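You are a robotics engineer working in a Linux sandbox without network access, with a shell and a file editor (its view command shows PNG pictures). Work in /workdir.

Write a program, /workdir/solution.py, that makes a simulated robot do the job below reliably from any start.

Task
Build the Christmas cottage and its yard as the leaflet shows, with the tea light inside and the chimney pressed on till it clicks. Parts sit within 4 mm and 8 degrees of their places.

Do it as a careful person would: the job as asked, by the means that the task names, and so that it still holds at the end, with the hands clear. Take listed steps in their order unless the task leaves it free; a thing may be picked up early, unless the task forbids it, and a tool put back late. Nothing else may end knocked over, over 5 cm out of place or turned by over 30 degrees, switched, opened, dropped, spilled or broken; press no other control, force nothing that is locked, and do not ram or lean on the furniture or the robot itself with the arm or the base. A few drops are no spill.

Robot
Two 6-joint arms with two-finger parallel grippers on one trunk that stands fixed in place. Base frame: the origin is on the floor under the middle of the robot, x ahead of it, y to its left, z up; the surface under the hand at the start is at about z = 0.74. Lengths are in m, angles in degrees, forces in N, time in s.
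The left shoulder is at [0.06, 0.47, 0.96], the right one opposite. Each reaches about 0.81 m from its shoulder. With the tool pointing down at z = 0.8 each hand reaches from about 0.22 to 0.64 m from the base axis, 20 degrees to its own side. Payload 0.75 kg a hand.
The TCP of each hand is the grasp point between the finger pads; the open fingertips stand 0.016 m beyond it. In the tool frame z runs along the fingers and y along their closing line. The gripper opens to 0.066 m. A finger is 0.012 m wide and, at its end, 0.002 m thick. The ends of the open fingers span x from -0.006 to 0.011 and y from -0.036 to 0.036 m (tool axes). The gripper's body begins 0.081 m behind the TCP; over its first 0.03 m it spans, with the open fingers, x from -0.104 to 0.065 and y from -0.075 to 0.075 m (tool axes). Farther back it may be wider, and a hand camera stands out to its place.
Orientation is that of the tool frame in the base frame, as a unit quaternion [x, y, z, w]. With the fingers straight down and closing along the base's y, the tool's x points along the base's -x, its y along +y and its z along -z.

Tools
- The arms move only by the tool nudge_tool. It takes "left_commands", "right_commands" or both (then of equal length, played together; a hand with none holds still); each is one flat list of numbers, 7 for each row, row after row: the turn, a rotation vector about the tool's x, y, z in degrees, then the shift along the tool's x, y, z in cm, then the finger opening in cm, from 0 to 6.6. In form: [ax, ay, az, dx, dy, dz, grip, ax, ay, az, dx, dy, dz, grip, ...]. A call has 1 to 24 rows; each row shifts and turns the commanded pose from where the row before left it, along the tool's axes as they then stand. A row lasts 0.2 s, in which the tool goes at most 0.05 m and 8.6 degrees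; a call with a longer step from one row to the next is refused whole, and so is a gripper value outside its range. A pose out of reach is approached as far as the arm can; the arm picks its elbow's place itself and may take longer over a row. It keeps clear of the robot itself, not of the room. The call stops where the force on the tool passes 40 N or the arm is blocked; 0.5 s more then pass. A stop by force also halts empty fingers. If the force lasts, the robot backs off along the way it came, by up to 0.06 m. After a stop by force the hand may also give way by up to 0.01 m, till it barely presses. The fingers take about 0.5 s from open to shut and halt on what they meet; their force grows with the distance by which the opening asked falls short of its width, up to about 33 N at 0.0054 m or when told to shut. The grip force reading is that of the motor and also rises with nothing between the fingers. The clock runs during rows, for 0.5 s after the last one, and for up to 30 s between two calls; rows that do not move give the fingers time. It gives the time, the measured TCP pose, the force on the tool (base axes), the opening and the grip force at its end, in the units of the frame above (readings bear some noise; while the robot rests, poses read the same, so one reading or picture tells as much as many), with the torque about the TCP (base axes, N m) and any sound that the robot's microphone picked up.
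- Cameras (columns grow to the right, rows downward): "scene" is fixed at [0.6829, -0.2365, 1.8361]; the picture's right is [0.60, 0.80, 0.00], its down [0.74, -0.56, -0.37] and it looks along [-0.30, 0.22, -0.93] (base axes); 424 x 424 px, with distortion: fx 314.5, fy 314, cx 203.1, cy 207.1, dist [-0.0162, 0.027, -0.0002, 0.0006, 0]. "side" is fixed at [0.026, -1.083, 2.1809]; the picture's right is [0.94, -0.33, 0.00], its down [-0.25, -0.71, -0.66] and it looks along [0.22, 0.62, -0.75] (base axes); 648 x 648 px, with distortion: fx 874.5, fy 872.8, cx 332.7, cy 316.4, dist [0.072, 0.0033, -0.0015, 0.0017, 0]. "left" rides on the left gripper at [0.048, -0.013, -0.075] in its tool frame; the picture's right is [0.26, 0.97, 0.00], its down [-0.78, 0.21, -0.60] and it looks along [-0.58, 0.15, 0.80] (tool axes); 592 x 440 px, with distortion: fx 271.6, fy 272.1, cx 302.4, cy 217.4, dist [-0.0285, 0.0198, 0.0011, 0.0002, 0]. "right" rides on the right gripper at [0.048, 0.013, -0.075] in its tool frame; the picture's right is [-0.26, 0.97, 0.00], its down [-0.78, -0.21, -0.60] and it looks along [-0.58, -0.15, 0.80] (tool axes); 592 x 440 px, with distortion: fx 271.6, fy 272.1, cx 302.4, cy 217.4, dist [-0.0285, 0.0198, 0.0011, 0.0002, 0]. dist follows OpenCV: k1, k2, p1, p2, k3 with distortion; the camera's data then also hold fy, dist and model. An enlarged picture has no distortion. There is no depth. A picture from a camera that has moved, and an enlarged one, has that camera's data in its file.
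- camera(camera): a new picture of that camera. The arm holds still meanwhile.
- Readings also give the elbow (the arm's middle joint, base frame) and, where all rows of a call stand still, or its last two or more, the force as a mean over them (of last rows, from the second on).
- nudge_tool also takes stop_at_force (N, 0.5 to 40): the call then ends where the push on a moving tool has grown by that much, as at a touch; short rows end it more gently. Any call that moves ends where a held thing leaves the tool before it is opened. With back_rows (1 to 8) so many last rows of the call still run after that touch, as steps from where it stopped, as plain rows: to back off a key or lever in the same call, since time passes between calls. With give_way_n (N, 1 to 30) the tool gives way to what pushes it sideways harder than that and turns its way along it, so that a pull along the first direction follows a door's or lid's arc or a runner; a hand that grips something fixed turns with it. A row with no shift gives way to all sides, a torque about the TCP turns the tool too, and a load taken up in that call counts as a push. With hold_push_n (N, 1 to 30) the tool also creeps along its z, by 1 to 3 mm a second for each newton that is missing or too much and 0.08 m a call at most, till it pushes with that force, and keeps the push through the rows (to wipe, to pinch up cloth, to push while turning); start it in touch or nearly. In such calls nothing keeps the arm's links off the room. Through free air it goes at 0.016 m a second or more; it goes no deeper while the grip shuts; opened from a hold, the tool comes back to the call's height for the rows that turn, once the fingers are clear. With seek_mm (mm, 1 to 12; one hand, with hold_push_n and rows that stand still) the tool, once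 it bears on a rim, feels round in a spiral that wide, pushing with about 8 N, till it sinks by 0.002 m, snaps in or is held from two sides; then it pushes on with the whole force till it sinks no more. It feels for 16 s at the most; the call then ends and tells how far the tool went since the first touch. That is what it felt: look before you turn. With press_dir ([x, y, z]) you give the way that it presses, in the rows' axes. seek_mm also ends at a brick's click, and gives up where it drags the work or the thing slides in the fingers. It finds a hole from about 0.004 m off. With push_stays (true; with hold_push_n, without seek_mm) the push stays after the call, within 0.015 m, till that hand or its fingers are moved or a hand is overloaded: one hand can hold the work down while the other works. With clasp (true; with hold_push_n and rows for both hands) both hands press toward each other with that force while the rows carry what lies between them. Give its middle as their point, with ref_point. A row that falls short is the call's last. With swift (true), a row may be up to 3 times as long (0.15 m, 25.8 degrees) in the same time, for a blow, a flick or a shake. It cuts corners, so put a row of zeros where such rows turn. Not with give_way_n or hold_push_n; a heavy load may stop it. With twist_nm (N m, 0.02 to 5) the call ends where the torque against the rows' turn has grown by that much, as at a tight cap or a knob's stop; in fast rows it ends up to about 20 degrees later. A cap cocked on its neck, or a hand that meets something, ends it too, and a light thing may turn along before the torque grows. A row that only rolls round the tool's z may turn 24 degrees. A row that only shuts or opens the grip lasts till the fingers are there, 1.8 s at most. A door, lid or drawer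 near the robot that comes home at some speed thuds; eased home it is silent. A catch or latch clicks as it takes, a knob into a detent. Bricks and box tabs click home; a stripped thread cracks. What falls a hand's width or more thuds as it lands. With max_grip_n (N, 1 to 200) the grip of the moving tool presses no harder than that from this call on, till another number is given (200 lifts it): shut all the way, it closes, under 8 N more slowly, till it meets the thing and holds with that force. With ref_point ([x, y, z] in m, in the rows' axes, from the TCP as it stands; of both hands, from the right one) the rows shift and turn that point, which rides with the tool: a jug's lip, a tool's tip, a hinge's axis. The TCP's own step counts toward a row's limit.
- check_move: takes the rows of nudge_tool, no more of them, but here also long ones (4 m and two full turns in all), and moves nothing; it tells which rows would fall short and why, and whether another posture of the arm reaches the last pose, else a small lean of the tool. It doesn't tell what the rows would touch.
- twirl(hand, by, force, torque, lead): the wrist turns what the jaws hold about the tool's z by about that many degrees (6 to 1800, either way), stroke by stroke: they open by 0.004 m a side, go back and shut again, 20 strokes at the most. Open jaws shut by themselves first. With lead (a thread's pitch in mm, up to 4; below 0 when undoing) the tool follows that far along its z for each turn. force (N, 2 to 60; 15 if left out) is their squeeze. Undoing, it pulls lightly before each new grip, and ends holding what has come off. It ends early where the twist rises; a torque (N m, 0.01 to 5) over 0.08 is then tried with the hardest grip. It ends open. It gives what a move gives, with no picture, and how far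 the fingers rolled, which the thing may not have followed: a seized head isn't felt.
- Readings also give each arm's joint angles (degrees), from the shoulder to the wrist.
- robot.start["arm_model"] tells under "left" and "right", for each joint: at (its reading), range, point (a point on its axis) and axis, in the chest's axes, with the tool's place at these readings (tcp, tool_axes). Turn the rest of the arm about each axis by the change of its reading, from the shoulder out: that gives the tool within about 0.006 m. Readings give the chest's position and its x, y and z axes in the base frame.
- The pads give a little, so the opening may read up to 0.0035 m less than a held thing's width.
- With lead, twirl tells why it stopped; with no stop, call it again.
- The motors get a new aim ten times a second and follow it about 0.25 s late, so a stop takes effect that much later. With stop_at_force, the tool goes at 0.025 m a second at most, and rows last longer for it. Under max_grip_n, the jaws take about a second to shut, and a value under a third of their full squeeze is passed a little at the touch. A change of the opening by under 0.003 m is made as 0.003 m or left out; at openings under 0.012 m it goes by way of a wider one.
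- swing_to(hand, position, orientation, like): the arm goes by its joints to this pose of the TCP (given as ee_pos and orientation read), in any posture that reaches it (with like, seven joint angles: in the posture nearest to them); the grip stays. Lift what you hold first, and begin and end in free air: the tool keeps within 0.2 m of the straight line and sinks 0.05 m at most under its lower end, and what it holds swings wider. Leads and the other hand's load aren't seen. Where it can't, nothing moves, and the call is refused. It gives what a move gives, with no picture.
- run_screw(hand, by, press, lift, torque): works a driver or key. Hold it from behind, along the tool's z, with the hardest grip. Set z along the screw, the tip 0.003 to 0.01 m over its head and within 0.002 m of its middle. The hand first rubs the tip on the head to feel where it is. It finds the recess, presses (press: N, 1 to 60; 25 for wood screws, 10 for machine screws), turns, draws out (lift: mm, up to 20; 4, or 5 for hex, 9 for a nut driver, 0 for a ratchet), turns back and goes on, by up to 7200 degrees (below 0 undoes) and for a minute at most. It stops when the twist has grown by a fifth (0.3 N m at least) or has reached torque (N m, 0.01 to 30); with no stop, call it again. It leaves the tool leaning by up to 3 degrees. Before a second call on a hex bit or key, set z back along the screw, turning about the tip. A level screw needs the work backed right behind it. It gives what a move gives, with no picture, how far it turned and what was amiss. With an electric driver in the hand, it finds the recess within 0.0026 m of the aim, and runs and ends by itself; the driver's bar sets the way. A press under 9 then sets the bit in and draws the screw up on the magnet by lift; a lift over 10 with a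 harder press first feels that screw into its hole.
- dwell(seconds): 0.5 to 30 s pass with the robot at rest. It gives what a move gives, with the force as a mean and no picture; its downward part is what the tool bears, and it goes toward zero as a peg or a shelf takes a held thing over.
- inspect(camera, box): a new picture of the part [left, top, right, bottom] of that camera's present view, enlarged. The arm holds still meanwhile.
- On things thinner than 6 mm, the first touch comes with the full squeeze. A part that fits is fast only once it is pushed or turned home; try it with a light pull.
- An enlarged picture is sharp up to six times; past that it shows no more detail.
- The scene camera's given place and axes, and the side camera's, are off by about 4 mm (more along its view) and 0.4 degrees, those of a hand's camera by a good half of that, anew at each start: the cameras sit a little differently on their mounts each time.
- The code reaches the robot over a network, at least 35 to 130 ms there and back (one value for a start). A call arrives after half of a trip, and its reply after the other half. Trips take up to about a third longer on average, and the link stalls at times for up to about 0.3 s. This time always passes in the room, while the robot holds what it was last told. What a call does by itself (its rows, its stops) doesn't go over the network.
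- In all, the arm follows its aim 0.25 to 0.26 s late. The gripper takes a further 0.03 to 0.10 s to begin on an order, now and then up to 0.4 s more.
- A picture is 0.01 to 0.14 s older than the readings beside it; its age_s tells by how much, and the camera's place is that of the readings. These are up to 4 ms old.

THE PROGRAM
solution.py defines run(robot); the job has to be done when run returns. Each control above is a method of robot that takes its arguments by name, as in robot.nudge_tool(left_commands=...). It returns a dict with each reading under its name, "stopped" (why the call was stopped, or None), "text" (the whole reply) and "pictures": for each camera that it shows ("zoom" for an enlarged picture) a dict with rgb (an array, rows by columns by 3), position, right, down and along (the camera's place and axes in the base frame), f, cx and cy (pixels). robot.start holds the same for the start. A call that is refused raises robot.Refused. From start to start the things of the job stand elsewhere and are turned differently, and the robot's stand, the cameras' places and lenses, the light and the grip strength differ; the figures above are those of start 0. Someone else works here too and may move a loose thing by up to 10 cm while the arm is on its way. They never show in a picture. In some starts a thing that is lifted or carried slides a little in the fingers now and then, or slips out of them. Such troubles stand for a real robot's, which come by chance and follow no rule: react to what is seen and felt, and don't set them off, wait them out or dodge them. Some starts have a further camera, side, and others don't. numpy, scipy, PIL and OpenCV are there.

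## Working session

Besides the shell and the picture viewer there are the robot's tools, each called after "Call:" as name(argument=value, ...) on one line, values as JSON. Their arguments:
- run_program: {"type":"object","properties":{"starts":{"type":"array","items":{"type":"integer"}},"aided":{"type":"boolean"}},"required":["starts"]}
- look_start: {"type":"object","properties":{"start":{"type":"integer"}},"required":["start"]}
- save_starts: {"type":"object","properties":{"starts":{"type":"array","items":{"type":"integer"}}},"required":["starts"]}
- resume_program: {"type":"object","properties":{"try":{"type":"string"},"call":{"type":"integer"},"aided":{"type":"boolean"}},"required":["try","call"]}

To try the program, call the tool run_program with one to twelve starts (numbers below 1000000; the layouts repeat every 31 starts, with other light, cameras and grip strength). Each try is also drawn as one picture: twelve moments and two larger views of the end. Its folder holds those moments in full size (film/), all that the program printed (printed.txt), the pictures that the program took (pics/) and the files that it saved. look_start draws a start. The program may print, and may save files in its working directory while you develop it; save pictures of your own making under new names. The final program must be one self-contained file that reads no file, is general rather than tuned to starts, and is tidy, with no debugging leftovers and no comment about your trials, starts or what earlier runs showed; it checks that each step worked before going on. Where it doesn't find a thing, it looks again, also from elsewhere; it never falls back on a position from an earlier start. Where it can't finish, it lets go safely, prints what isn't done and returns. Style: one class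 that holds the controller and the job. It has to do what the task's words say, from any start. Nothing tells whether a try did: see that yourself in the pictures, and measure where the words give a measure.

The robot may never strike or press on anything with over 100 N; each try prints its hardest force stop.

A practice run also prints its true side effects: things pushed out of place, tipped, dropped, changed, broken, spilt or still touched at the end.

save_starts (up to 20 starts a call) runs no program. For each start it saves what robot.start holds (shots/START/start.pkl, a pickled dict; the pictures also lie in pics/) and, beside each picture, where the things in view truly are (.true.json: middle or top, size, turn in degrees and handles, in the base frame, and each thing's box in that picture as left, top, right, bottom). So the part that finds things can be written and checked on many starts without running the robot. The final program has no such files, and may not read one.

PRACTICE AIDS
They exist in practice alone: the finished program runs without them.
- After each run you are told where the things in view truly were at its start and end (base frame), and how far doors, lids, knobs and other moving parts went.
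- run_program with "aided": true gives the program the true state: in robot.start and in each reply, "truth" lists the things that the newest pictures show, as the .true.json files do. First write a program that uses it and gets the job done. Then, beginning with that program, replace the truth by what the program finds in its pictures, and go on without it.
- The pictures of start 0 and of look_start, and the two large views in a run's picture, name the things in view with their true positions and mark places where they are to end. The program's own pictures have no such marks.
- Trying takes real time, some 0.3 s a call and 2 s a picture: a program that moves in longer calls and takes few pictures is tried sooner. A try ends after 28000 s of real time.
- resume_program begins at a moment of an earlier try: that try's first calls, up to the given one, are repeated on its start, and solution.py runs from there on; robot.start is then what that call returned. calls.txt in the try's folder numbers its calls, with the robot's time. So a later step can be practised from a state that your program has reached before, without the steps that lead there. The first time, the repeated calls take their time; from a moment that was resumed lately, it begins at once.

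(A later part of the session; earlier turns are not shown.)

```bash
cd /workdir && cat src/e_plan.py
```

```text
    # ------------------------------------------------------------ planning ways

    def partner(self, arm):
        return next(other for other in self.arms.values() if other is not arm)

    def strain(self, arm, tool):
        """How awkward a posture is: infinite where the arm can't take it."""
        joints = self.joints_to(arm, tool)
        if joints is None or np.any(joints < JOINT_LOW) or np.any(joints > JOINT_HIGH):
            return np.inf
        _, _, elbow, _, wrist, _ = joints / DEG
        return (max(55 - elbow, 0) / 20) ** 2 + (max(35 - wrist, 0) / 20) ** 2

    def bulk(self, arm, tool):
        """The arm with its load, were its tool there."""
        load = [thing(arm.load.kind, tool @ arm.load.hold)] if arm.load else []
        return arm_things(arm.hand, tool, max(arm.opening, arm.grip)) + load

    def obstacles(self, arm):
        other = self.partner(arm)
        return self.others(arm.load) + arm_things(other.hand, other.tool, other.opening)

    def passable(self, arm, path, margin):
        """Whether a path keeps a margin from everything; near its ends the margin is less."""
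        obstacles, tools = self.obstacles(arm), [self.true_tool(arm, joints) for joints in path]
        gone = np.cumsum([0] + [norm(twist_between(*pair) * [1, 1, 1, 0.12, 0.12, 0.12]) for pair in zip(tools, tools[1:])])
        ends = [max(gap(self.bulk(arm, tool), obstacles, margin), 0) - 3 * MM for tool in (tools[0], tools[-1])]
        needed = np.minimum(margin, np.minimum(ends[0] + 8 * margin * gone, ends[1] + 8 * margin * (gone[-1] - gone)))
        return all(gap(self.bulk(arm, tool), obstacles, need) >= need for tool, need in zip(tools, needed) if need > 0)

    def raised(self, arm, path, height):
        """A path led on up to a height, drawn in toward the shoulder as far as the reach demands."""
        tool, path = self.true_tool(arm, path[-1]), list(path)
        inward = unit((shoulder(arm.hand) - tool[:3, 3]) * [1, 1, 0])
        while tool[2, 3] < height:
            options = [shifted(tool, 0.02 * Z + inward * step) for step in np.arange(0, 0.05, 0.004)]
            tool = next((option for option in options if self.strain(arm, option) < np.inf), None)
            if tool is None:
                break
            path.append(self.joints_to(arm, tool))
        return path

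    def exits(self, arm, tool, margin):
        """Short straight paths from a pose to where the arm can rise freely; the last of them stays where it is."""
        for shift in [0 * Z] + [distance * way for distance in (0.03, 0.06, 0.1) for way in (-tool[:3, 2], -X, X, -Y, Y)]:
            stages = [shifted(tool, share * shift) for share in np.linspace(0, 1, 1 + round(norm(shift) / 0.01))]
            if all(self.strain(arm, stage) < np.inf for stage in stages[1:]):
                path = [self.joints_to(arm, stage) for stage in stages]
                if self.passable(arm, self.raised(arm, path, stages[-1][2, 3] + 0.09), margin):
                    yield path
        yield [self.joints_to(arm, tool)]

    def route(self, arm, goal, margin):
        """A free path of the joints to a pose of the tool, or None."""
        def joined(first, second):
            for detour, height in product(([], [self.joints_to(arm, self.rest_pose(arm))]), (0, 0.88, 0.93, 0.98, 1.03, 1.08)):
                path, last = self.raised(arm, first, height), self.raised(arm, second, height)[::-1]
                for joints in detour + last[:1]:
                    span = joints - path[-1]
                    count = int(max(norm(span[:3]) / (3 * DEG), norm(span[3:]) / (6 * DEG))) + 1
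                    path += [path[-1] + span * (index + 1) / count for index in range(count)]
                if self.passable(arm, path + last[1:], margin):
                    return path[1:] + last[1:]
            return None

        path = joined([arm.joints], [self.joints_to(arm, goal)])
        for ends in () if path else product(islice(self.exits(arm, arm.tool, margin), 2), islice(self.exits(arm, goal, margin), 1)):
            path = path or joined(*ends)
        return path

    def rest_pose(self, arm):
        return pose(DOWN, [0.25, 0.36 * SIDE[arm.hand], 1.04])

    def travel(self, arm, goal, alone=False, room=()):
        """Takes the tool to a pose. The other arm makes way if it is near the path, or near these further poses."""
        if self.joints_to(arm, goal) is None:
            raise Trouble("a place is out of reach")
        other = self.partner(arm)
        path = self.route(arm, goal, 0.025)
        if not alone and (not path or any(gap(self.bulk(arm, tool), self.bulk(other, other.tool), 0.03) < 0.03
                                          for tool in (goal, *room))):
            if not self.withdraw(other) and self.withdraw(arm):
                self.withdraw(other)
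            path = self.route(arm, goal, 0.025)
        for margin in (0.02, 0.012, 0.005):
            path = path or self.route(arm, goal, margin)
        if not path:
            raise Trouble("there is no free way")
        if self.follow(arm, path, rest=2)["stopped"]:
            raise Trouble("the arm was stopped on its way")

    def withdraw(self, arm):
        """Takes an arm out of the way; tells whether that worked."""
        with suppress(Trouble):
            self.travel(arm, self.rest_pose(arm), alone=True)
            return True
        return False

    def settle(self, arm, goal, slack, tries=4):
        """Corrects the tool till its pads are within some slack of their goal."""
        for _ in range(tries):
            error = lever(arm.tool[:3, :3] @ PADS) @ twist_between(arm.tool, goal)
            if norm(error[:3]) < slack and norm(error[3:]) < 1.5 * DEG:
                break
            self.move(arm, goal)

    def viewpoints(self, arm, items, target, distance, axis=None, busy=(), elevation=35):
        """Poses from which a hand sees some things, if it can be along a level axis, each with its cost."""
        rows = np.vstack([np.c_[carry(item.pose, item.shape.patches[::4, :3]), item.shape.patches[::4, 3:6] @ item.pose[:3, :3].T]
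                          for item in items])
        choices, views = [], []
        for azimuth in range(0, 360, 15):
            askew = 0 if axis is None else 2 * (1 - abs(turn(Z * azimuth * DEG)[:, 0] @ unit(axis * [1, 1, 0])))
            for slope in (25, 35, 47, 60):
                for scale in (1, 1.3, 1.6, 2):
                    tool = eye_pose(arm, target, distance * scale, slope, azimuth)
                    choices.append((self.strain(arm, tool) + askew + ((slope - elevation) / 35) ** 2 + 2 * (scale - 1), tool))
        others = self.others(*map(self.things.get, {item.name for item in items})) + list(busy)
        for cost, tool in sorted(choices, key=lambda choice: choice[0]):
            if cost >= min([view.cost + 1.5 for view in views] + [12]):
                break
            if gap(arm_things(arm.hand, tool, WIDE), others + items, 0.03) >= 0.03:
                eye = (tool @ arm.lens)[:3, 3]
                rays = rows[:, :3] - eye
                weight = np.maximum(-(unit(rays) * rows[:, 3:]).sum(1), 0) / (0.02 + norm(rows[:, :3] - target))
                hidden = np.average(cast(others, eye, unit(rays))[0] < norm(rays) - 2 * MM, weights=weight + 1e-12)
                views.append(Record(arm=arm, tool=tool, cost=cost + 6 * hidden))
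        return views

    def watch_from(self, views, alone=False):
        """Takes a hand to the best of these viewpoints to which there is a way. Gives its arm, or None."""
        for view in sorted(views, key=lambda view: view.cost)[:8]:
            if not alone or self.route(view.arm, view.tool, 0.02):
                view.arm.grip = WIDE
                self.travel(view.arm, view.tool, alone)
                return view.arm
        return None

    # ------------------------------------------------------------ planning grips

    def held_grip(self, item):
        return altered(item.grip, pose=inverse(item.hold))

    def easiest(self, arm, item, frames, grip, rise, bound=np.inf):
        """Of several poses of a part, the one that is easiest to reach with this grip, as a link of a plan, or None.

        Where the open fingers have no room, a narrower opening is tried.
        """
        obstacles, best = self.others(item), None
        tools = [(frame, frame @ grip.pose) for frame in frames]
        choices = [(self.strain(arm, tool) + (1 + tool[2, 2]) + 4 * tool[2, 1] ** 2, frame, tool)
                   for frame, tool in tools if tool[2, 2] < (0.2 if item.holder else 0.05) and abs(tool[2, 1]) < 0.5]
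        for effort, frame, tool in sorted(choices, key=lambda choice: choice[0]):
            if effort >= bound:
                break
            effort += self.strain(arm, shifted(tool, rise * Z))
            for cost, opening in ((effort, grip.opening), (effort + 1, grip.width + 9 * MM), (effort + 4, grip.width + 4.5 * MM)):
                for height in (0.003 if item.holder else 0, 0.015, 0.04):
                    if cost < bound:
                        pieces = arm_things(arm.hand, shifted(tool, height * Z), opening)
                        far = gap(pieces[2:], obstacles + [moved(item, frame)], 0.03)
                        near = min(gap(pieces[:2], obstacles, 0.007), 2 * gap(pieces[:2], [moved(item, frame)], 0.004)) if far > 0.008 else 0
                        cost += (1 - near / 0.007) ** 2 + 2 * (1 - far / 0.03) ** 2 if near > 0.001 else np.inf
                if cost < bound:
                    bound, best = cost, Record(arm=arm, grip=grip, frame=frame, opening=opening, cost=cost)
        return best

    def makeshift(self, item, frames, grips):
        """For a part that no proper grip reaches: a link with one that leans as little as can be, or None.

        What stands in a hole or in clips bears little of that.
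        """
        best, most = Record(cost=16, grip=None), 5 if item.parent else 25
        grips = [altered(grip, pose=swivelled(grip.pose, lean * X + tilt * Y), lean=lean, cost=MAKESHIFT_COST + grip.cost + (lean / 12) ** 2)
                 for grip, lean, tilt in product(grips, range(-most, most + 1, 5), (0, 5, -5))]
        for grip, arm in product(sorted(grips, key=lambda grip: grip.cost), self.arms.values()):
            link = grip.cost < best.cost and self.easiest(arm, item, frames, grip, 0.04, best.cost - grip.cost)
            best = altered(link, cost=link.cost + grip.cost) if link else best
        return best.grip and best

    def free_places(self, item, around, margin):
        """Upright poses of a part on level ground and away from other things, those nearest to a point first."""
        table, supports = self.fixed[0].shape.solids[0], self.supports()
        places, rim = TABLE_GRID[::4, ::4].reshape(-1, 3), item.shape.radius + margin / 2
        places = places[np.all((places > table.low + rim)[:, :2] & (places < table.high - rim)[:, :2], 1)]
        heights = ground(supports, places[:, None] + lattice((X, 1), (Y, 1)) * item.shape.radius)
        places = np.c_[places[:, :2], heights[:, 0]][np.ptp(heights, axis=1) < MM]
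        for place in places[np.argsort(norm(places[:, :2] - around[:2]))]:
            probe = [moved(item, pose(None, place + (0.004 - item.shape.skin[:, 2].min()) * Z))]
            if gap(probe, supports, 0.003) >= 0.003 and gap(probe, self.others(item, *supports), margin) >= margin:
                yield shifted(probe[0].pose, -0.004 * Z)

    def stopovers(self, item):
        """Where a part can be stood to be taken anew, on level ground or in a free hole.

        Gives what bears it, its pose, and the slant at which it is put down: the squat tea light rights itself.
        """
        if item.kind in FLAT_FOOTED:
            spots = [carry(self.things["base"].pose, -0.06 * Y), [0.3, -0.05], [0.3, 0.05], [0.42, 0], [0.36, -0.25], [0.36, 0.25]]
            frames = [frame for around in spots for frame in islice(self.free_places(item, np.array(around), 0.02), 1)]
            return [(None, frame, slant) for slant in ((0, 15, 30) if item.kind == "tea light" else (0,)) for frame in frames]
        holes = [(self.things[name], self.things[name].pose @ flat(*spot)) for name, spots in
                 (("base", YARD_HOLES), ("board", BOARD_HOLES)) for spot in spots.values() if item.kind in spots]
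        return [(board, frame, 0) for board, frame in holes if norm(frame[:3, 3] - item.pose[:3, 3]) > 0.01
                and gap([moved(item, frame)], self.others(item, board, self.fixed[0]), 0.005) >= 0.005]

    def meeting(self, item, giver, taker):
        """How one hand can pass a part to the other: the cost, the part's pose and both grips, or None."""
        def hand(link, grip, back, opening):
            pieces = arm_things(link.arm.hand, backed(grip, back), opening)
            return pieces[:3] + pieces[4:]

        second, choices = taker.grip.pose, []
        for spin in range(0, 360, 30 if PARTS[item.kind].round else 360):
            first = flat(0, 0, 0, spin) @ giver.grip.pose
            room = 0.015 * (first[:3, 2] @ second[:3, 2] < 0.55)
            for back in (0, 0.015, 0.035):
                if room > 0.004:
                    room = gap(hand(giver, first, 0, giver.grip.width), hand(taker, second, back, taker.grip.opening), room)
                if room > 0.004:
                    room = gap(hand(giver, first, back, giver.grip.opening), hand(taker, second, 0, taker.grip.width), room)
            if room > 0.004:
                choices.append((4 * (1 - room / 0.015) ** 2, first))
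        best, obstacles = None, self.others(item)
        for cramp, first in sorted(choices, key=lambda choice: choice[0])[:3]:
            pairs = ((giver.arm, first), (taker.arm, second))
            merit = sum(ATTITUDES @ grip[:3, 2] @ [0.25, -0.5 * SIDE[arm.hand], -0.83] for arm, grip in pairs)
            for attitude in ATTITUDES[np.argsort(-merit)[:25]]:
                for place in ((0.33, 0, 1.0), (0.28, 0, 0.93), (0.4, 0, 1.05), (0.33, -0.15, 0.98), (0.33, 0.15, 1.02)):
                    frame = pose(attitude, place - attitude @ item.shape.middle)
                    cost = cramp + sum(self.strain(arm, backed(frame @ grip, back)) for arm, grip in pairs for back in (0, 0.06))
                    if cost < (best.cost - 0.1 if best else np.inf):
                        bodies = [arm_things(arm.hand, frame @ grip, WIDE) for arm, grip in pairs]
                        if (gap(bodies[0] + bodies[1] + [moved(item, frame)], obstacles, 0.03) >= 0.03
                                and gap(bodies[0][2:], bodies[1][2:], 0.025) >= 0.025):
                            best = Record(cost=cost, frame=frame, hold=inverse(first), grip=taker.grip)
        return best

    def plan(self, item, goals, rise, final=True):
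        """The next step in taking a part to one of some poses, or None.

        That is one grip for the whole way, or the first of some grips by the hands in turn, or a grip with which
        the part is stood somewhere else and taken anew. A hold that is gentle or has failed counts as worse.
        Unless the goal is final, any last grip will do.
        """
        def risk(grip):
            return (10 / grip.squeeze) ** 2 + 1.5 * item.faults.count(grip.rank)

        kind, arms, care = PARTS[item.kind], list(self.arms.values()), 1 if final else 0.1
        grips = sorted((altered(grip, cost=grip.cost + risk(grip)) for grip in kind.grips), key=lambda grip: grip.cost)
        held = item.holder and Record(arm=item.holder, cost=0, grip=self.held_grip(item))
        choices = [(arm, grip) for grip in grips for arm in arms]
        source = Record(frames=ways_round(item.pose, kind.turns if kind.round else 1), rise=0.04, links={})
        goal, meetings = Record(frames=goals, rise=rise, links={}), {}

        def link(place, arm, grip):
            if held and place is source:
                return held
            if (arm.hand, id(grip)) not in place.links:
                place.links[arm.hand, id(grip)] = self.easiest(arm, item, place.frames, grip, place.rise, 12)
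            return place.links[arm.hand, id(grip)]

        def direct(first, second, weight, best):
            for arm, grip in [(held.arm, held.grip)] if held and first is source else choices:
                cost = weight * grip.cost
                start = cost < best.cost and link(first, arm, grip)
                end = start and cost + start.cost < best.cost and link(second, arm, grip)
                if end and cost + start.cost + end.cost < best.cost:
                    best = Record(start=start, end=end, meeting=None, stopover=False, cost=cost + start.cost + end.cost)
            return best

        def passing(giver, taker):
            if (id(giver), id(taker)) not in meetings:
                meetings[id(giver), id(taker)] = self.meeting(item, giver, taker)
            return meetings[id(giver), id(taker)]

        best = direct(source, goal, care, Record(start=None, cost=np.inf))
        if best.start and (held or best.cost < HANDOVER_COST + 1):
            return best
        starts = [held] if held else list(filter(None, (link(source, *choice) for choice in choices)))
        ends = filter(None, (link(goal, arm, grip) for arm, grip in choices if care * grip.cost < 6))
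        if not starts:
            start = any(ends) and self.makeshift(item, source.frames, [
                altered(grip, cost=risk(grip)) for grip in grips] if kind.round else grips)
            return Record(start=start) if start else None
        ends = list(ends)
        for board, frame, slant in self.stopovers(item) if ends and final else ():
            stop, toll = Record(frames=ways_round(frame, 12), rise=0.04, links={}), STOPOVER_COST + 2 * bool(board) + slant / 10
            tilts = [on_edge(item, turn(Y * sign * slant * DEG)) for sign in (1, -1)]
            landing = Record(frames=[way @ tilt for way in stop.frames for tilt in tilts], rise=0.04, links={}) if slant else stop
            there = direct(source, landing, 1 if board else 0.2, Record(start=None, cost=best.cost - toll))
            onward = there.start and direct(stop, goal, care, Record(start=None, cost=best.cost - toll - there.cost))
            if onward and onward.start:
                best = altered(there, stopover=True, board=board, cost=toll + there.cost + onward.cost)
        chains = [(start, end) for start in starts for end in ends if start.arm is not end.arm]
        aids = {arm.hand: [Record(arm=self.partner(arm), grip=grip) for grip in grips if abs(grip.pose[2, 2]) < 0.6]
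                for arm in arms}
        chains += [(start, aid, end) for start in sorted(starts, key=lambda start: start.cost + risk(start.grip))[:14]
                   for end in sorted((end for end in ends if end.arm is start.arm), key=lambda end: end.cost + end.grip.cost)[:3]
                   for aid in aids[start.arm.hand]]
        costs = [links[0].cost + sum(HANDOVER_COST + risk(giver.grip) for giver in links[:-1]) + links[-1].cost
                 + care * links[-1].grip.cost for links in chains]
        for cost, links in sorted(zip(costs, chains), key=lambda chain: chain[0]):
            if cost > best.cost - (0.5 if len(links) == 2 else 3) or len(meetings) > 3000:
                break
            for giver, taker in zip(links, links[1:]):
                cost = cost + passing(giver, taker).cost if cost < best.cost and passing(giver, taker) else np.inf
            if cost < best.cost:
                best = Record(start=links[0], end=links[-1], meeting=passing(*links[:2]), stopover=False, cost=cost)
        return best if best.start else None
```

```bash
cd /workdir && cat src/h_job.py
```

```text
    # ------------------------------------------------------------ the job

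    def seated(self, item, parent, spot, slack=0):
        """Whether a part is in its place. The roof, which no hole guides, is judged more strictly."""
        error, slack = difference(item.kind, parent.pose @ spot, item.pose), slack + (2 if item.kind == "roof" else 3) * MM
        return not item.holder and norm(error[:2]) < slack and abs(error[2]) < 3.5 * MM and norm(error[3:]) < 6 * DEG

    def plan_for(self, item, seat):
        return self.plan(item, ways_round(seat, PARTS[item.kind].turns), PARTS[item.kind].entry + 0.02)

    def plan_aside(self, item):
        """A plan that takes a part away from the base, to stand or lie there."""
        for around in ([0.45, -0.5], [0.45, -0.3], [0.4, 0.4], [0.3, -0.3], [0.3, 0.3]):
            for place in islice(self.free_places(item, np.array(around), 0.04), 1):
                level, goals = skin_of(moved(item, place))[:, 2].min(), ways_round(place, 12) * (item.kind in FLAT_FOOTED)
                for yaw in range(0, 360, 30) if item.kind not in ("tea light", "roof") else ():
                    for frame in ways_round(flat(0, 0, 0, yaw) @ pose(turn(X * (104 if "tree" in item.kind else 92) * DEG)), 4):
                        lying = moved(item, frame)
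                        goals.append(shifted(frame, np.r_[(place[:3, 3] - middle_of(lying))[:2], level - skin_of(lying)[:, 2].min()]))
                plan = self.plan(item, goals, 0.04, final=False)
                if plan:
                    return plan
        return None

    def bring(self, item, planner):
        """Gets a part into the hand that can take it to its goal, and gives the last link of the plan, if there is one."""
        for _ in range(8):
            plan = planner()
            racked = any(item is other for other in self.borne_by(self.things["rack"]))
            if racked and (not plan or abs(plan.start.grip.lean) > 5) and not self.draw_rack():
                self.locate(item)
                continue
            if not plan and (item.holder or item.kind not in PANELS or item.pose[2, 2] > 0.98):
                return None
            if not plan:
                self.scoop(item)
            elif not item.holder:
                self.take(item, plan.start)
            elif plan.meeting:
                self.hand_over(item, plan.meeting)
            elif not plan.stopover:
                return plan.end
            elif plan.board:
                self.fit_in(item, plan.board, plan.end)
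            else:
                self.set_down(item, plan.end)
        raise Trouble(f"the {item.name} doesn't get into a useful grip")

    def recover(self):
        """After some trouble: takes the hands up out of the work, and makes sure of the robot's command."""
        for arm in self.arms.values():
            if self.fast(arm.load):
                self.let_go(arm, arm.load.grip.opening, self.things["roof"])
            if gap(self.bulk(arm, arm.tool), self.others(arm.load), 0.015) < 0.015 or not arm.synced:
                path = self.raised(arm, next(self.exits(arm, arm.tool, 0.008)), arm.tool[2, 3] + 0.05)
                self.follow(arm, path[1:] or path, 0.015, free=False)
            if not arm.synced:
                self.swing(arm, tool_at(arm.hand, arm.joints))

    def persist(self, step, *arguments):
        """Tries a step till it says that it is done; a board that has been lost is found again first."""
        reason = "it doesn't stay done"
        for _ in range(TRIES):
            try:
                for board in map(self.things.get, BOARDS):
                    for index in range(len(OUTLOOKS)):
                        if not board.sure:
                            self.find_board(board, self.outlook(index))
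                if step(*arguments):
                    return
            except Trouble as trouble:
                reason = trouble
                self.log("TROUBLE", trouble)
                self.recover()
                self.doubt()
        raise Trouble(reason)

    def build(self, name, parent, spot):
        """Does one step of the leaflet; tells whether the part is now in its place."""
        item, parent = self.things[name], self.things[parent]
        self.empty_hands(item)
        self.locate(parent)
        if self.fast(item):
            self.put(item, parent.pose @ spot, SEATED, parent)
            item.sure = True
        self.locate(item)
        if not self.seated(item, parent, spot):
            if name == "roof" and self.clicked and self.seated(item, parent, spot, 0.013):
                self.slide_roof(item, parent, spot)
            elif link := self.bring(item, lambda: self.plan_for(item, parent.pose @ spot)):
                self.fit_in(item, parent, link)
            else:
                self.make_room(item, parent.pose @ spot)
        if name == "chimney" and not self.clicked and self.seated(item, parent, spot):
            self.press_home(item, parent)
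        item.done = self.seated(item, parent, spot) and (name != "chimney" or self.clicked)
        if item.done:
            self.put(item, item.pose, SEATED, parent)
        return item.done

    def lay_aside(self, item):
        """Puts a part out of the way."""
        self.empty_hands(item)
        self.locate(item)
        self.log("ASIDE", item.name)
        link = self.bring(item, lambda: self.plan_aside(item))
        if not link:
            item.sure = bool(item.holder)
            raise Trouble(f"no grip gets hold of the {item.name}")
        self.set_down(item, link)
        return True

    def empty_hands(self, kept=None):
        """Puts down whatever else a hand still holds."""
        for arm in self.arms.values():
            if arm.load and arm.load is not kept:
                self.lay_aside(arm.load)
        return True

    def hindrances(self, item, seat):
        """As few loose neighbours of a part or of its seat as have to go for it to be taken there."""
        others = [other for other in map(self.things.get, ("snowman", "lamp") + LOOSE)
                  if not (item.holder or other is item or other.done) and gap([other], [item, moved(item, seat)], 0.2) < 0.2]
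        frames, needed = [other.pose for other in others], []
        for other in others:
            other.pose = NOWHERE
        for other, frame in zip(others, frames) if others and self.plan_for(item, seat) else ():
            other.pose = frame
            if not self.plan_for(item, seat):
                other.pose = NOWHERE
                needed.append(other)
        for other, frame in zip(others, frames):
            other.pose = frame
        return needed

    def make_room(self, item, seat):
        """For a part that can't be taken to its seat: draws the base nearer, or lays aside what hinders it, or else the part itself."""
        if self.draw_base(0.05):
            self.lay_aside(next(filter(self.plan_aside, self.hindrances(item, seat)), item))

    def hemmed_in(self, shift):
        """The loose parts that the cottage would put out of reach before their turn, were the base slid by that much."""
        base, room, items = self.things["base"], self.fixed, []
        home, base.pose = base.pose, shifted(base.pose, shift)
        seats, built = {"base": base.pose}, []
        for name, parent, spot in STEPS:
            item, seats[name] = self.things[name], seats[parent] @ spot
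            if name in LOOSE[1:] and gap([item], built + [base], 0.1) < 0.1:
                self.fixed = room + built
                plan = self.plan_for(item, seats[name])
                if not plan or plan.start.cost > 5:
                    items.append(item)
            built.append(thing(item.kind, seats[name]))
        self.fixed, base.pose = room, home
        return items

    def borne_by(self, board):
        """The things that stand on a board, or lie well within its edges."""
        return [item for item in self.things.values() if item is not board and not item.holder and (
            item.parent is board or np.all(np.abs(carry(inverse(board.pose), middle_of(item)))[:2] < board.shape.highs[0, :2] - 0.02))]

    def in_the_way(self, board, shift, names):
        """Those of these things that a board would come too near, were it slid by that much."""
        swept, borne = [moved(board, shifted(board.pose, share * shift)) for share in (1, 0.75, 0.5, 0.25)], self.borne_by(board)
        return (item for item in self.others(*borne) if item.name in names
                and gap(swept, [item], 0.012) < np.clip(gap([board], [item], 0.012) - 2 * MM, -5 * MM, 0.01))

    def best_shift(self, names):
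        """The shift that takes the base past these things, as near as can be to where both hands reach all of it."""
        base, table = self.things["base"], self.fixed[0].shape.solids[0]
        near = table.low[0] - 0.02 + base.pose[0, 3] - skin_of(base)[:, 0].min()
        ideal = np.array([max(near, 0.375), 0.04, base.pose[2, 3]]) - base.pose[:3, 3]
        shifts = sorted(ideal + lattice((0.01 * X, 20), (0.01 * Y, 12)), key=lambda shift: norm((shift - ideal) * [1.5, 1, 1]))
        return next((shift for shift in shifts
                     if shift[0] >= ideal[0] and not any(self.in_the_way(base, shift, names))), 0 * Z)

    def clear_way(self):
        """Lays aside the loose parts that lean on the base, keep it from being slid, or would be hemmed in by it."""
        loose = [self.things[name] for name in LOOSE]
        for item in loose[1:]:
            with suppress(Trouble):
                self.locate(item)
        shift, free = self.best_shift(BOARDS[1:] + LOOSE), self.best_shift(BOARDS[1:])
        shift = free if norm(free - shift) > 0.025 else shift * (norm(shift) > 0.025)
        leaning = [item for item in loose[1:] if gap([self.things["base"]], [item], 0.003) < 0.003]
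        for item in {item.name: item for item in (*leaning, *self.in_the_way(self.things["base"], shift, LOOSE), *self.hemmed_in(shift))}.values():
            if self.plan_aside(item):
                with suppress(Trouble):
                    self.persist(self.lay_aside, item)

    def hold_on(self, board, shift):
        """How a hand can slide a board by that much: by the base's ring, or with a corner of the shut fingertips in a hole."""
        def free(hold):
            stages = [arm_things(hold.arm.hand, shifted(hold.tool, share * shift), hold.opening) for share in (0, 0.5, 1)]
            return (gap(stages[0], borne, 0.008) >= 0.008 and gap(stages[0][2:], [board], 0.008) >= 0.008
                    and gap(sum(stages, []), self.others(board, self.fixed[0], *borne), 0.01) >= 0.01)

        way, borne, holds = unit(shift), self.borne_by(board), []
        holes = [board.pose[:3, :3] @ body.middle for body in board.shape.solids if body.material == MATERIAL["hole"]]
        for arm, spin, tilt in product([arm for arm in self.arms.values() if not arm.load], range(0, 360, 15), (0, 15, 28, 38)):
            if board.name == "base":
                tool = shifted(board.pose @ flat(0, 35), -0.003 * way) @ grip_pose(Z * 5 * MM * np.sin(tilt * DEG), 0, spin, tilt)
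                holds.append(Record(arm=arm, tool=tool, opening=WIDE, hole=0 * Z,
                                    cost=((tilt - 15) / 25) ** 2 + 3 * norm(np.cross(tool[:3, 1], way)) ** 2))
            tool = board.pose @ grip_pose(0 * Z, 0, spin, tilt) @ flat(-6, 0)
            holds += [Record(arm=arm, tool=shifted(tool, hole - MM * way), opening=0.035, hole=hole,
                             cost=5 + ((tilt - 38) / 10) ** 2 + 8 * norm(unit(hole) - way) ** 2
                             + 12 * norm(unit(tool[:3, 2] * [1, 1, 0]) + way) ** 2)
                      for hole in holes if tilt and hole @ way > 0]
        for hold in holds:
            hold.cost += sum(self.strain(hold.arm, shifted(hold.tool, step)) for step in (0 * Z, shift, 0.05 * Z))
        return next((hold for hold in sorted(holds, key=lambda hold: hold.cost) if hold.cost < np.inf and free(hold)), None)

    def slide(self, board, whole):
        """Slides a board by one stroke of a shift; tells whether a hand could get at it."""
        self.log("drag", board.name, board.pose[:3, 3] * 1e3, whole * 1e3)
        for stroke in (0.07, 0.03):
            shift = whole / np.ceil(norm(whole) / stroke)
            if hold := self.hold_on(board, shift):
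                break
        else:
            return False
        arm, within, by_ring = hold.arm, inverse(board.pose) @ hold.tool, not hold.hole.any()
        arm.grip = hold.opening
        self.travel(arm, shifted(hold.tool, 0.05 * Z), room=[hold.tool, shifted(hold.tool, shift)])
        self.confirm([arm], [board])
        arm.grip = WIDE if by_ring else 0
        for height, pace in ((0.015, 0.015), (0.005, 0.01), (-0.001, 0.005)):
            self.move(arm, shifted(board.pose @ within, height * Z), pace, free=height > 0)
        if by_ring:
            self.set_grip(arm, 0, max_grip_n=FULL_SQUEEZE)
        else:
            self.press(arm, arm.aim, TOW_FORCE, 0 * Z)
            self.log("TOW", arm.hand, hold.cost, hold.tool[:3, 2], hold.hole * 1e3, twist_between(board.pose @ within, arm.tool) * U)
        for item in self.borne_by(board):
            item.parent = item.parent or board
        for item in map(self.things.get, LOOSE):
            item.sure &= item.done or gap([board], [item], 0.012) >= 0.012
        start, gone = arm.tool, 0 * Z
        goal = shifted(start, -(0.003 if by_ring else TOW_FORCE / 460) * Z)
        for _ in range(2):                                    # a second pull makes up for the arm's giving way
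            if norm(shift - gone) > 0.004 and (arm.opening > 0.04 or not by_ring):
                path, goal = self.line(arm, goal, shifted(goal, shift - gone), 0.007), shifted(goal, shift - gone)
                self.follow(arm, path, 0.012, free=False)
                gone = (arm.tool - start)[:3, 3] * [1, 1, 0] - 0.004 * unit(shift)
                self.log("stroke", shift * 1e3, twist_between(start, arm.tool) * U)
        veer = np.cross(hold.hole, gone) / (hold.hole @ hold.hole + 0.3 * board.shape.radius ** 2)
        self.relocate(board, twisted(board.pose, np.r_[gone - np.cross(veer, hold.hole), veer] * [1, 1, 0, 0, 0, 1]), ROUGHLY)
        self.set_grip(arm, WIDE if by_ring else 0)
        self.move(arm, shifted(arm.tool, 0.015 * Z), pace=0.01, free=False)
        arm.grip = hold.opening
        self.move(arm, shifted(arm.tool, 0.05 * Z), rest=2)
        self.confirm([arm], [board])
        return True

    def draw_base(self, slack=0.025):
        """Slides the base a stroke toward where both hands reach all of it; tells whether there is no more to do."""
        shift = self.best_shift(BOARDS[1:] + LOOSE)
        return norm(shift) < slack or not self.slide(self.things["base"], shift)

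    def draw_rack(self):
        """Slides the rack a stroke nearer, but never far from its place; tells whether there is no more to do."""
        rack = self.things["rack"]
        if self.rack_home is None:
            self.rack_home = rack.pose
        shift = (self.rack_home @ flat(-12, -39) - rack.pose)[:3, 3] * [1, 1, 0]
        return norm(shift) < 0.008 or any(self.in_the_way(rack, shift, BOARDS[:2] + LOOSE)) or not self.slide(rack, shift)

    def review(self):
        """Looks the whole work over from both sides, and notes which parts don't show in their places."""
        base, shares = self.things["base"], {}
        parts = self.family(base)[1:]
        for arm in self.arms.values():
            if self.watch_from(self.viewpoints(arm, self.family(base), base.pose[:3, 3] + 0.03 * Z, 0.3, elevation=50)):
                for item in parts:
                    self.unsettle(item, 1)
                for name, share in self.observe(self.enlarge(self.shoot(arm.hand), skin_of(base)), self.family(base)).items():
                    shares[name] = max(share, shares.get(name, 0))
        for name, parent, spot in STEPS:
            item = self.things[name]
            self.log("REVIEW", name, shares.get(name, -1.0), difference(item.kind, self.things[parent].pose @ spot, item.pose) * U)
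            item.sure = shares.get(name, 1) > 0.4
            item.done = item.sure and self.seated(item, self.things[parent], spot)
        return True

    def assemble(self):
        self.survey()
        self.log("SURVEYED")
        for _ in range(3):
            self.clear_way()
            with suppress(Trouble):
                self.persist(self.draw_base)
        for _ in range(2):
            for due in accumulate(LEAFLET):
                for step in self.left_of(due):
                    with suppress(Trouble):
                        self.persist(self.build, *step)
                for step in self.left_of(due):
                    self.persist(self.build, *step)
            self.persist(self.review)
            if not self.left_of(STEPS):
                break

    def left_of(self, steps):
        return [step for step in steps if step[0] not in self.things or not self.things[step[0]].done]

    def finish(self):
        """Puts down what the hands still hold, and takes them clear."""
        with suppress(Trouble):
            self.persist(self.empty_hands)
        for arm in self.arms.values():
            if arm.load:
                with suppress(Trouble):
                    self.release(arm)
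        for arm in [*self.arms.values()] * 2:
            self.withdraw(arm)

    def work(self):
        try:
            self.assemble()
        except (Trouble, self.robot.Refused) as trouble:
            print(f"Stopped: {trouble}.")
        self.finish()
        missing = [name for name, _, _ in self.left_of(STEPS)]
        print(f"Not in place: {', '.join(missing)}." if missing else "The cottage and its yard are built.")
```

```bash
cd /workdir && cat src/g_handle.py
```

```text
    # ------------------------------------------------------------ handling a part

    def confirm(self, arms, focus, close=None):
        """Looks, and gives up the step if a thing of the focus is not where it should be."""
        for name in self.look(arms, focus, close):
            if not self.things[name].holder:
                self.things[name].sure = False
            raise Trouble(f"the {name} is not where it was expected")

    def close_on(self, arm, item, grip):
        """Shuts the fingers on a part, which they centre between them."""
        middle = pose(None, PADS)
        off = twist_between(middle, inverse(arm.tool) @ item.pose @ grip.pose @ middle) * [1, 0, 1, 0, 1, 0]
        self.set_grip(arm, 0, max_grip_n=grip.squeeze)
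        self.log("closed", item.name, arm.opening * 1e3, grip.width * 1e3, off * U)
        if not max(grip.width - 0.009, 0.0012) < arm.opening < grip.width + 0.006 + 0.012 * abs(grip.lean) * DEG:
            item.faults.append(grip.rank)
            self.set_grip(arm, grip.opening)
            return False
        if item.holder:
            item.holder.load = None
        item.hold, item.holder, item.grip, item.parent = twisted(middle, off) @ inverse(grip.pose @ middle), arm, grip, None
        arm.load, item.done = item, False
        self.refresh()
        self.rebind(item, self.slopes(None, 0 * Z), spread_of(0.2, 0.5))
        self.unsettle(item, 1.2)
        return True

    def reach_for(self, item, link, back=Z):
        """Takes the open fingers round a part, from above or from another direction."""
        arm, within = link.arm, link.grip.pose
        arm.grip, item.pose = link.opening, link.frame
        try:
            self.travel(arm, shifted(item.pose @ within, 0.045 * back), room=[item.pose @ within])
        except Trouble:
            item.faults.append(link.grip.rank)
            raise
        self.confirm([arm], [item.parent, item] if item.parent else [item], skin_of(item))
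        self.move(arm, shifted(item.pose @ within, 0.016 * back), pace=0.015)
        self.move(arm, shifted(item.pose @ within, 0.006 * back), pace=0.01)
        self.move(arm, item.pose @ within, pace=0.006)
        self.settle(arm, item.pose @ within, 1.8 * MM, 2)

    def take(self, item, link, back=Z):
        """Grips a part and lifts it."""
        arm, parent = link.arm, item.parent
        self.reach_for(item, link, back)
        if parent:
            self.unsettle(parent, 2)
        if not self.close_on(arm, item, altered(link.grip, opening=link.opening)):
            item.sure = False
            raise Trouble(f"the fingers missed the {item.name}")
        self.move(arm, shifted(arm.tool, 0.02 * Z), pace=0.008, rest=0, free=False)
        housed = parent is self.things["base"]
        self.move(arm, shifted(arm.tool, max(0.025, housed * PARTS[item.kind].entry) * Z), pace=0.015, rest=2)
        if link.grip.lean:                                    # the fingers may or may not have pressed the part straight
            item.hold = inverse(swivelled(inverse(item.hold), -X * link.grip.lean / 2))
            self.refresh()
            self.unsettle(item, 4)
            self.look([arm], [item], skin_of(item))
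            self.log("FETCH", item.name, link.grip.lean, twist_between(np.eye(4), inverse(item.grip.pose) @ inverse(item.hold)) * U, arm.opening * 1e3)

    def scoop(self, item):
        """Takes a fallen wall by an edge under which a finger has room; it comes straight between the fingers as they rise."""
        body, up, obstacles = item.shape.solids[0], Y * np.sign(item.pose[2, 1]), self.others()
        opening, best = 0.03, Record(cost=np.inf)

        def edge_grip(point, inward, side, lean, offset):
            rotation = turn(np.cross(up, inward) * lean * DEG) @ np.c_[np.cross(side * up, inward), side * up, inward]
            return pose(rotation, point - rotation @ [PADS[0], -side * offset, 0.007])

        for plane in body.planes[np.abs(body.planes[:, 1]) < 0.5]:
            ends = body.corners[(body.corners @ plane[:3] + plane[3] > -0.1 * MM) & (body.corners @ up < 0)]
            for share, side, lean, arm in product((0.2, 0.35, 0.5, 0.65, 0.8), (1, -1), range(0, 56, 5), self.arms.values()):
                edge = ([share, 1 - share] @ ends, -plane[:3], side)
                tool = item.pose @ edge_grip(*edge, lean, opening / 2 - 0.003)
                cost = sum(self.strain(arm, stage) for stage in (tool, backed(tool, 0.045), shifted(tool, 0.09 * Z)))
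                cost += (lean / 25) ** 2 + 2 * abs(share - 0.5) - plane[2]
                stages = (arm_things(arm.hand, backed(tool, back), opening) for back in (0, 0.02, 0.045))
                if cost < best.cost and all(gap(pieces[:2], obstacles, MM) >= MM and gap(pieces[2:], obstacles, 0.008) >= 0.008
                                            for pieces in stages):
                    best = Record(cost=cost, arm=arm, frame=item.pose, opening=opening, straight=edge_grip(*edge, 0, 0.002),
                                  grip=Record(pose=inverse(item.pose) @ tool, width=0.01, rank=-1, squeeze=FULL_SQUEEZE, lean=0))
        if best.cost == np.inf:
            raise Trouble(f"no finger gets under the {item.name}")
        self.log("SCOOP", best.arm.hand, best.cost, best.straight[:3, 3] * 1e3, (item.pose @ best.grip.pose)[:3, 2], item.pose[:3, 1])
        self.take(item, best, -(item.pose @ best.grip.pose)[:3, 2])
        item.hold, item.grip = inverse(best.straight), altered(PARTS[item.kind].grips[0], rank=-1)
        self.move(best.arm, shifted(best.arm.tool, 0.045 * Z), pace=0.015, rest=2)
        self.unsettle(item, 3)
        self.look([best.arm], [item], skin_of(item))

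    def hand_over(self, item, meeting):
        """Passes the held part to the other hand."""
        giver, taker, opening = item.holder, self.partner(item.holder), item.grip.opening
        item.hold = meeting.hold
        self.travel(giver, meeting.frame @ inverse(item.hold))
        taker.grip = meeting.grip.opening
        self.travel(taker, backed(item.pose @ meeting.grip.pose, 0.06), alone=True)
        self.unsettle(item, 2)
        self.confirm([giver, taker], [item], skin_of(item))
        self.move(taker, backed(item.pose @ meeting.grip.pose, 0.025), pace=0.015)
        self.look([taker], [item])
        self.move(taker, backed(item.pose @ meeting.grip.pose, 0.008), pace=0.01)
        self.move(taker, item.pose @ meeting.grip.pose, pace=0.006)
        self.settle(taker, item.pose @ meeting.grip.pose, 1.5 * MM, 3)
        passed = self.close_on(taker, item, meeting.grip)
        if passed:
            self.set_grip(giver, opening)
        leaving = giver if passed else taker
        self.move(leaving, backed(leaving.tool, 0.06), pace=0.015, rest=2)
        if not passed:
            raise Trouble(f"the other hand missed the {item.name}")
        self.confirm([giver, taker], [item], skin_of(item))

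    def fit_in(self, item, parent, link):
        """Sets the held part into its seat and lets it go. The other hand watches."""
        arm, helper, entry = item.holder, self.partner(item.holder), PARTS[item.kind].entry
        spot, base = inverse(parent.pose) @ link.frame, self.things["base"]
        bearers = [base, parent] if parent.name == "roof" else [parent]
        feet = item.shape.skin[item.shape.skin[:, 2] < item.shape.skin[:, 2].min() + MM]
        wide = np.ptp(feet[:, 0]) > 0.05 and item.kind not in FLAT_FOOTED

        def over(height, aside=0 * Z):
            return shifted(parent.pose @ spot, height * Z + aside) @ inverse(item.hold)

        def error():
            return twist_between(parent.pose @ spot, item.pose)

        def entered():
            heights = (carry(item.pose, feet) - carry(parent.pose @ spot, feet))[:, 2]
            return error()[2] < max(entry - 0.0035, 0.0025) and (item.kind in FLAT_FOOTED or heights.max() < entry - 0.002)

        def look(close=False, size=0):
            mouth = carry(shifted(parent.pose @ spot, entry * Z), item.shape.skin[item.shape.skin[:, 2] < 0.02])
            for bearer in bearers:
                self.unsettle(bearer, min(size, 0.7))
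            self.unsettle(item, size)
            self.confirm(watchers, bearers + [item], np.vstack([mouth, skin_of(item)]) if close else None)

        self.travel(arm, over(entry + 0.03), room=[over(0)])
        busy = [piece for height in (0, entry + 0.03) for piece in arm_things(arm.hand, over(height), link.opening)]
        views = self.viewpoints(helper, [moved(item, shifted(link.frame, height * Z)) for height in (entry, 0)],
                                link.frame[:3, 3] + (entry + feet[0, 2]) * Z, 0.2, over(0)[:3, 1], busy)
        watchers = [helper, arm] if self.watch_from(views, alone=True) else [arm]
        look(size=2)
        link = self.easiest(arm, item, [parent.pose @ spot], self.held_grip(item), entry + 0.01)
        if not link:
            raise Trouble(f"the {item.name} sits badly in the fingers")
        drift = 0 * Z
        for attempt in range(12):
            closing = unit(arm.tool[:3, 1] * [1, 1, 0])
            aside = np.sqrt(max(attempt - 2, 0)) * MM * (1.2 * np.cos(2.4 * attempt) * np.cross(Z, closing)
                                                         + 0.7 * np.sin(2.4 * attempt) * closing)
            self.move(arm, over(entry + 0.013), pace=0.01, rest=2)
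            if attempt % 4 == 0:
                look(close=True)
            for height in (0.008, 0.003):
                self.move(arm, over(entry + height, aside - drift), pace=0.005)
            self.log("hover", error() * U)
            self.move(arm, over(entry - 0.0015, aside - drift), pace=0.003, free=False)
            self.log("touch", error() * U)
            drift += 0.25 * (error()[:3] - aside) * [1, 1, 0]
            self.press(arm, arm.aim, 4, -0.5 * MM * Z)
            self.log("press", error() * U, 4)
            depth = (entry - error()[2]) / MM
            if (1.8 < depth < 4.5 if wide else depth > 1.2 and not entered()) and norm(error()[:2]) < 1.8 * MM + norm(aside):
                self.press(arm, arm.aim, 2.5, -2.5 * MM * Z)
                self.log("press", error() * U, 10)
            sunk = entered()
            if sunk and wide:
                look(size=1.5)
                self.log("level", error() * U)
            if entered() and self.lower(arm, over, error, look) or self.fast(item):
                break
            self.move(arm, shifted(arm.tool, (entry + 0.02 - error()[2]) * Z), pace=0.008, rest=0, free=False)
            if sunk or attempt % 4 == 1:
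                look(size=1)
        else:
            raise Trouble(f"the {item.name} doesn't go in")
        self.let_go(arm, link.opening, parent)
        for bearer in bearers:
            self.unsettle(bearer, 1)
        self.confirm(watchers, bearers + [item], skin_of(item))
        self.log("RESULT", item.name, error() * U)

    def lower(self, arm, over, error, look):
        """Lowers a part that has begun to go in; tells whether it got down to its seat."""
        kind = PARTS[arm.load.kind]
        jams, enough = 0, (0.0015, 0.004, 0.005) if kind.round else (0.0015, 0.002, kind.entry / 4)
        while jams < 3:
            height = error()[2] - 0.012 if error()[2] > 0.016 else -0.002 - 0.0015 * jams
            self.move(arm, over(height), pace=0.006, free=False)
            self.log("lower", height * 1e3, error() * U)
            if height < 0 or error()[2] > height + 0.004:
                look(size=0.7)
                self.log("lowered", error() * U)
                if error()[2] < enough[jams]:
                    return True
                if norm(error()[3:]) > 5 * DEG and not kind.round:
                    break
                jams += 1
        return False

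    def fast(self, item):
        """Whether this is the chimney, and it has clicked onto the roof."""
        return self.clicked and item is self.things["chimney"]

    def press_home(self, item, roof):
        """Presses the chimney down with the shut fingers, ever harder, till it is heard to click."""
        top, roof.done = item.shape.skin[:, 2].max(), False
        grips = [Record(pose=grip_pose(Z * (top + 0.006), 0, 0, tilt), width=0, opening=0.006) for tilt in (0, 15, -15, 30, -30, 45, -45)]
        links = [self.easiest(arm, item, ways_round(item.pose, 24), grip, 0.04) for arm in self.arms.values() for grip in grips]
        if not any(links):
            raise Trouble(f"the {item.name} can't be pressed")
        link = min(filter(None, links), key=lambda link: link.cost - 40 * (link.frame @ link.grip.pose)[2, 2] ** 2)
        arm, within = link.arm, inverse(item.pose) @ link.frame @ link.grip.pose
        arm.grip = 0.04
        self.travel(arm, shifted(item.pose @ within, 0.035 * Z), room=[item.pose @ within])
        self.confirm([arm], [self.things["base"], item], skin_of(item))
        arm.grip = 0.004
        for height in (0.01, 0, -0.007):
            self.move(arm, shifted(item.pose @ within, height * Z), pace=0.006, free=height >= 0)
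        start, shift = arm.aim, 0 * Z
        for force in (5, 10, 15, 20, 25, 29):
            shift += (item.pose @ within - arm.tool)[:3, 3] * [1, 1, 0]
            reply = self.press(arm, start, force, shift)
            self.log("home", force, (inverse(item.pose) @ arm.tool @ inverse(within))[:3, 3] * 1e3, reply[arm.hand + "_ft_force"])
            if self.clicked or reply["stopped"] or carry(arm.tool, 0.017 * Z)[2] < item.pose[2, 3] + top - 0.01:
                break
        self.press(arm, start, 0, 0 * Z)
        arm.grip = 0.04
        self.move(arm, shifted(item.pose @ within, 0.035 * Z), pace=0.012, rest=2, free=False)
        self.check_roof(arm)

    def check_roof(self, arm):
        """Looks where the base, the roof and the chimney are, after the hand has been at them."""
        focus = [self.things[name] for name in ("base", "roof", "chimney")]
        for item in focus:
            self.unsettle(item, 1.5)
        self.confirm([arm], focus, skin_of(focus[1]))
        self.log("HOME", difference("roof", focus[0].pose @ flat(0, 35, 62), focus[1].pose) * U, difference("chimney", focus[1].pose @ flat(0, 0, 60.5), focus[2].pose) * U)

    def slide_roof(self, roof, base, spot):
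        """Slides the roof back along its ridge, by the chimney that is fast on it."""
        chimney = self.things["chimney"]
        plan = self.plan_for(chimney, chimney.pose)
        if not plan:
            raise Trouble("the roof can't be set straight")
        arm = plan.start.arm
        self.reach_for(chimney, plan.start)
        shift = (base.pose @ spot - roof.pose)[:3, 3] * [1, 1, 0]
        off = (chimney.pose @ plan.start.grip.pose - arm.tool)[:3, 3] @ arm.tool[:3, 1]
        goal = shifted(arm.tool, shift + off * arm.tool[:3, 1] + MM * Z)
        self.set_grip(arm, 0, max_grip_n=10)
        self.move(arm, goal, pace=0.004)
        self.settle(arm, goal, 0.8 * MM, 3)
        self.log("SLIDE", shift * 1e3, twist_between(goal, arm.tool) * U)
        self.relocate(roof, shifted(roof.pose, shift), SEATED, base)
        self.set_grip(arm, plan.start.opening)
        self.move(arm, shifted(arm.tool, 0.045 * Z), pace=0.012, rest=2)
        self.check_roof(arm)

    def set_down(self, item, link):
        """Puts the held part down on level ground, and sees how it comes to rest."""
        arm = item.holder
        self.travel(arm, shifted(link.frame, 0.04 * Z) @ inverse(item.hold), room=[link.frame @ inverse(item.hold)])
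        self.unsettle(item, 2)
        self.look([arm], [item], skin_of(item))
        for height in (0.012, -0.001):
            self.move(arm, shifted(link.frame, height * Z) @ inverse(item.hold), pace=0.006, free=height > 0)
        self.let_go(arm, link.opening)
        item.sure = not self.look([arm], [item], skin_of(item)) and link.frame[2, 2] > 0.999
        self.locate(item)

    def release(self, arm):
        """Lowers the held part where it is, till it or the hand is about to touch something, and lets it go."""
        tool = arm.tool
        while gap(self.bulk(arm, tool), self.obstacles(arm), 0.003) >= 0.003 and self.strain(arm, tool) < np.inf:
            tool = shifted(tool, -0.003 * Z)
        self.move(arm, tool, pace=0.01)
        self.let_go(arm, arm.load.grip.opening)

    def let_go(self, arm, opening, parent=None):
        """Opens the fingers and draws them up, clear of the part."""
        item = self.unload(arm, spread_of(1.5, 2), parent)
        self.set_grip(arm, opening)
        rise = skin_of(item)[:, 2].max() - carry(arm.tool, PADS)[2] + 0.025
        self.move(arm, shifted(arm.tool, min(rise, 0.04) * Z), pace=0.012, rest=2)
```

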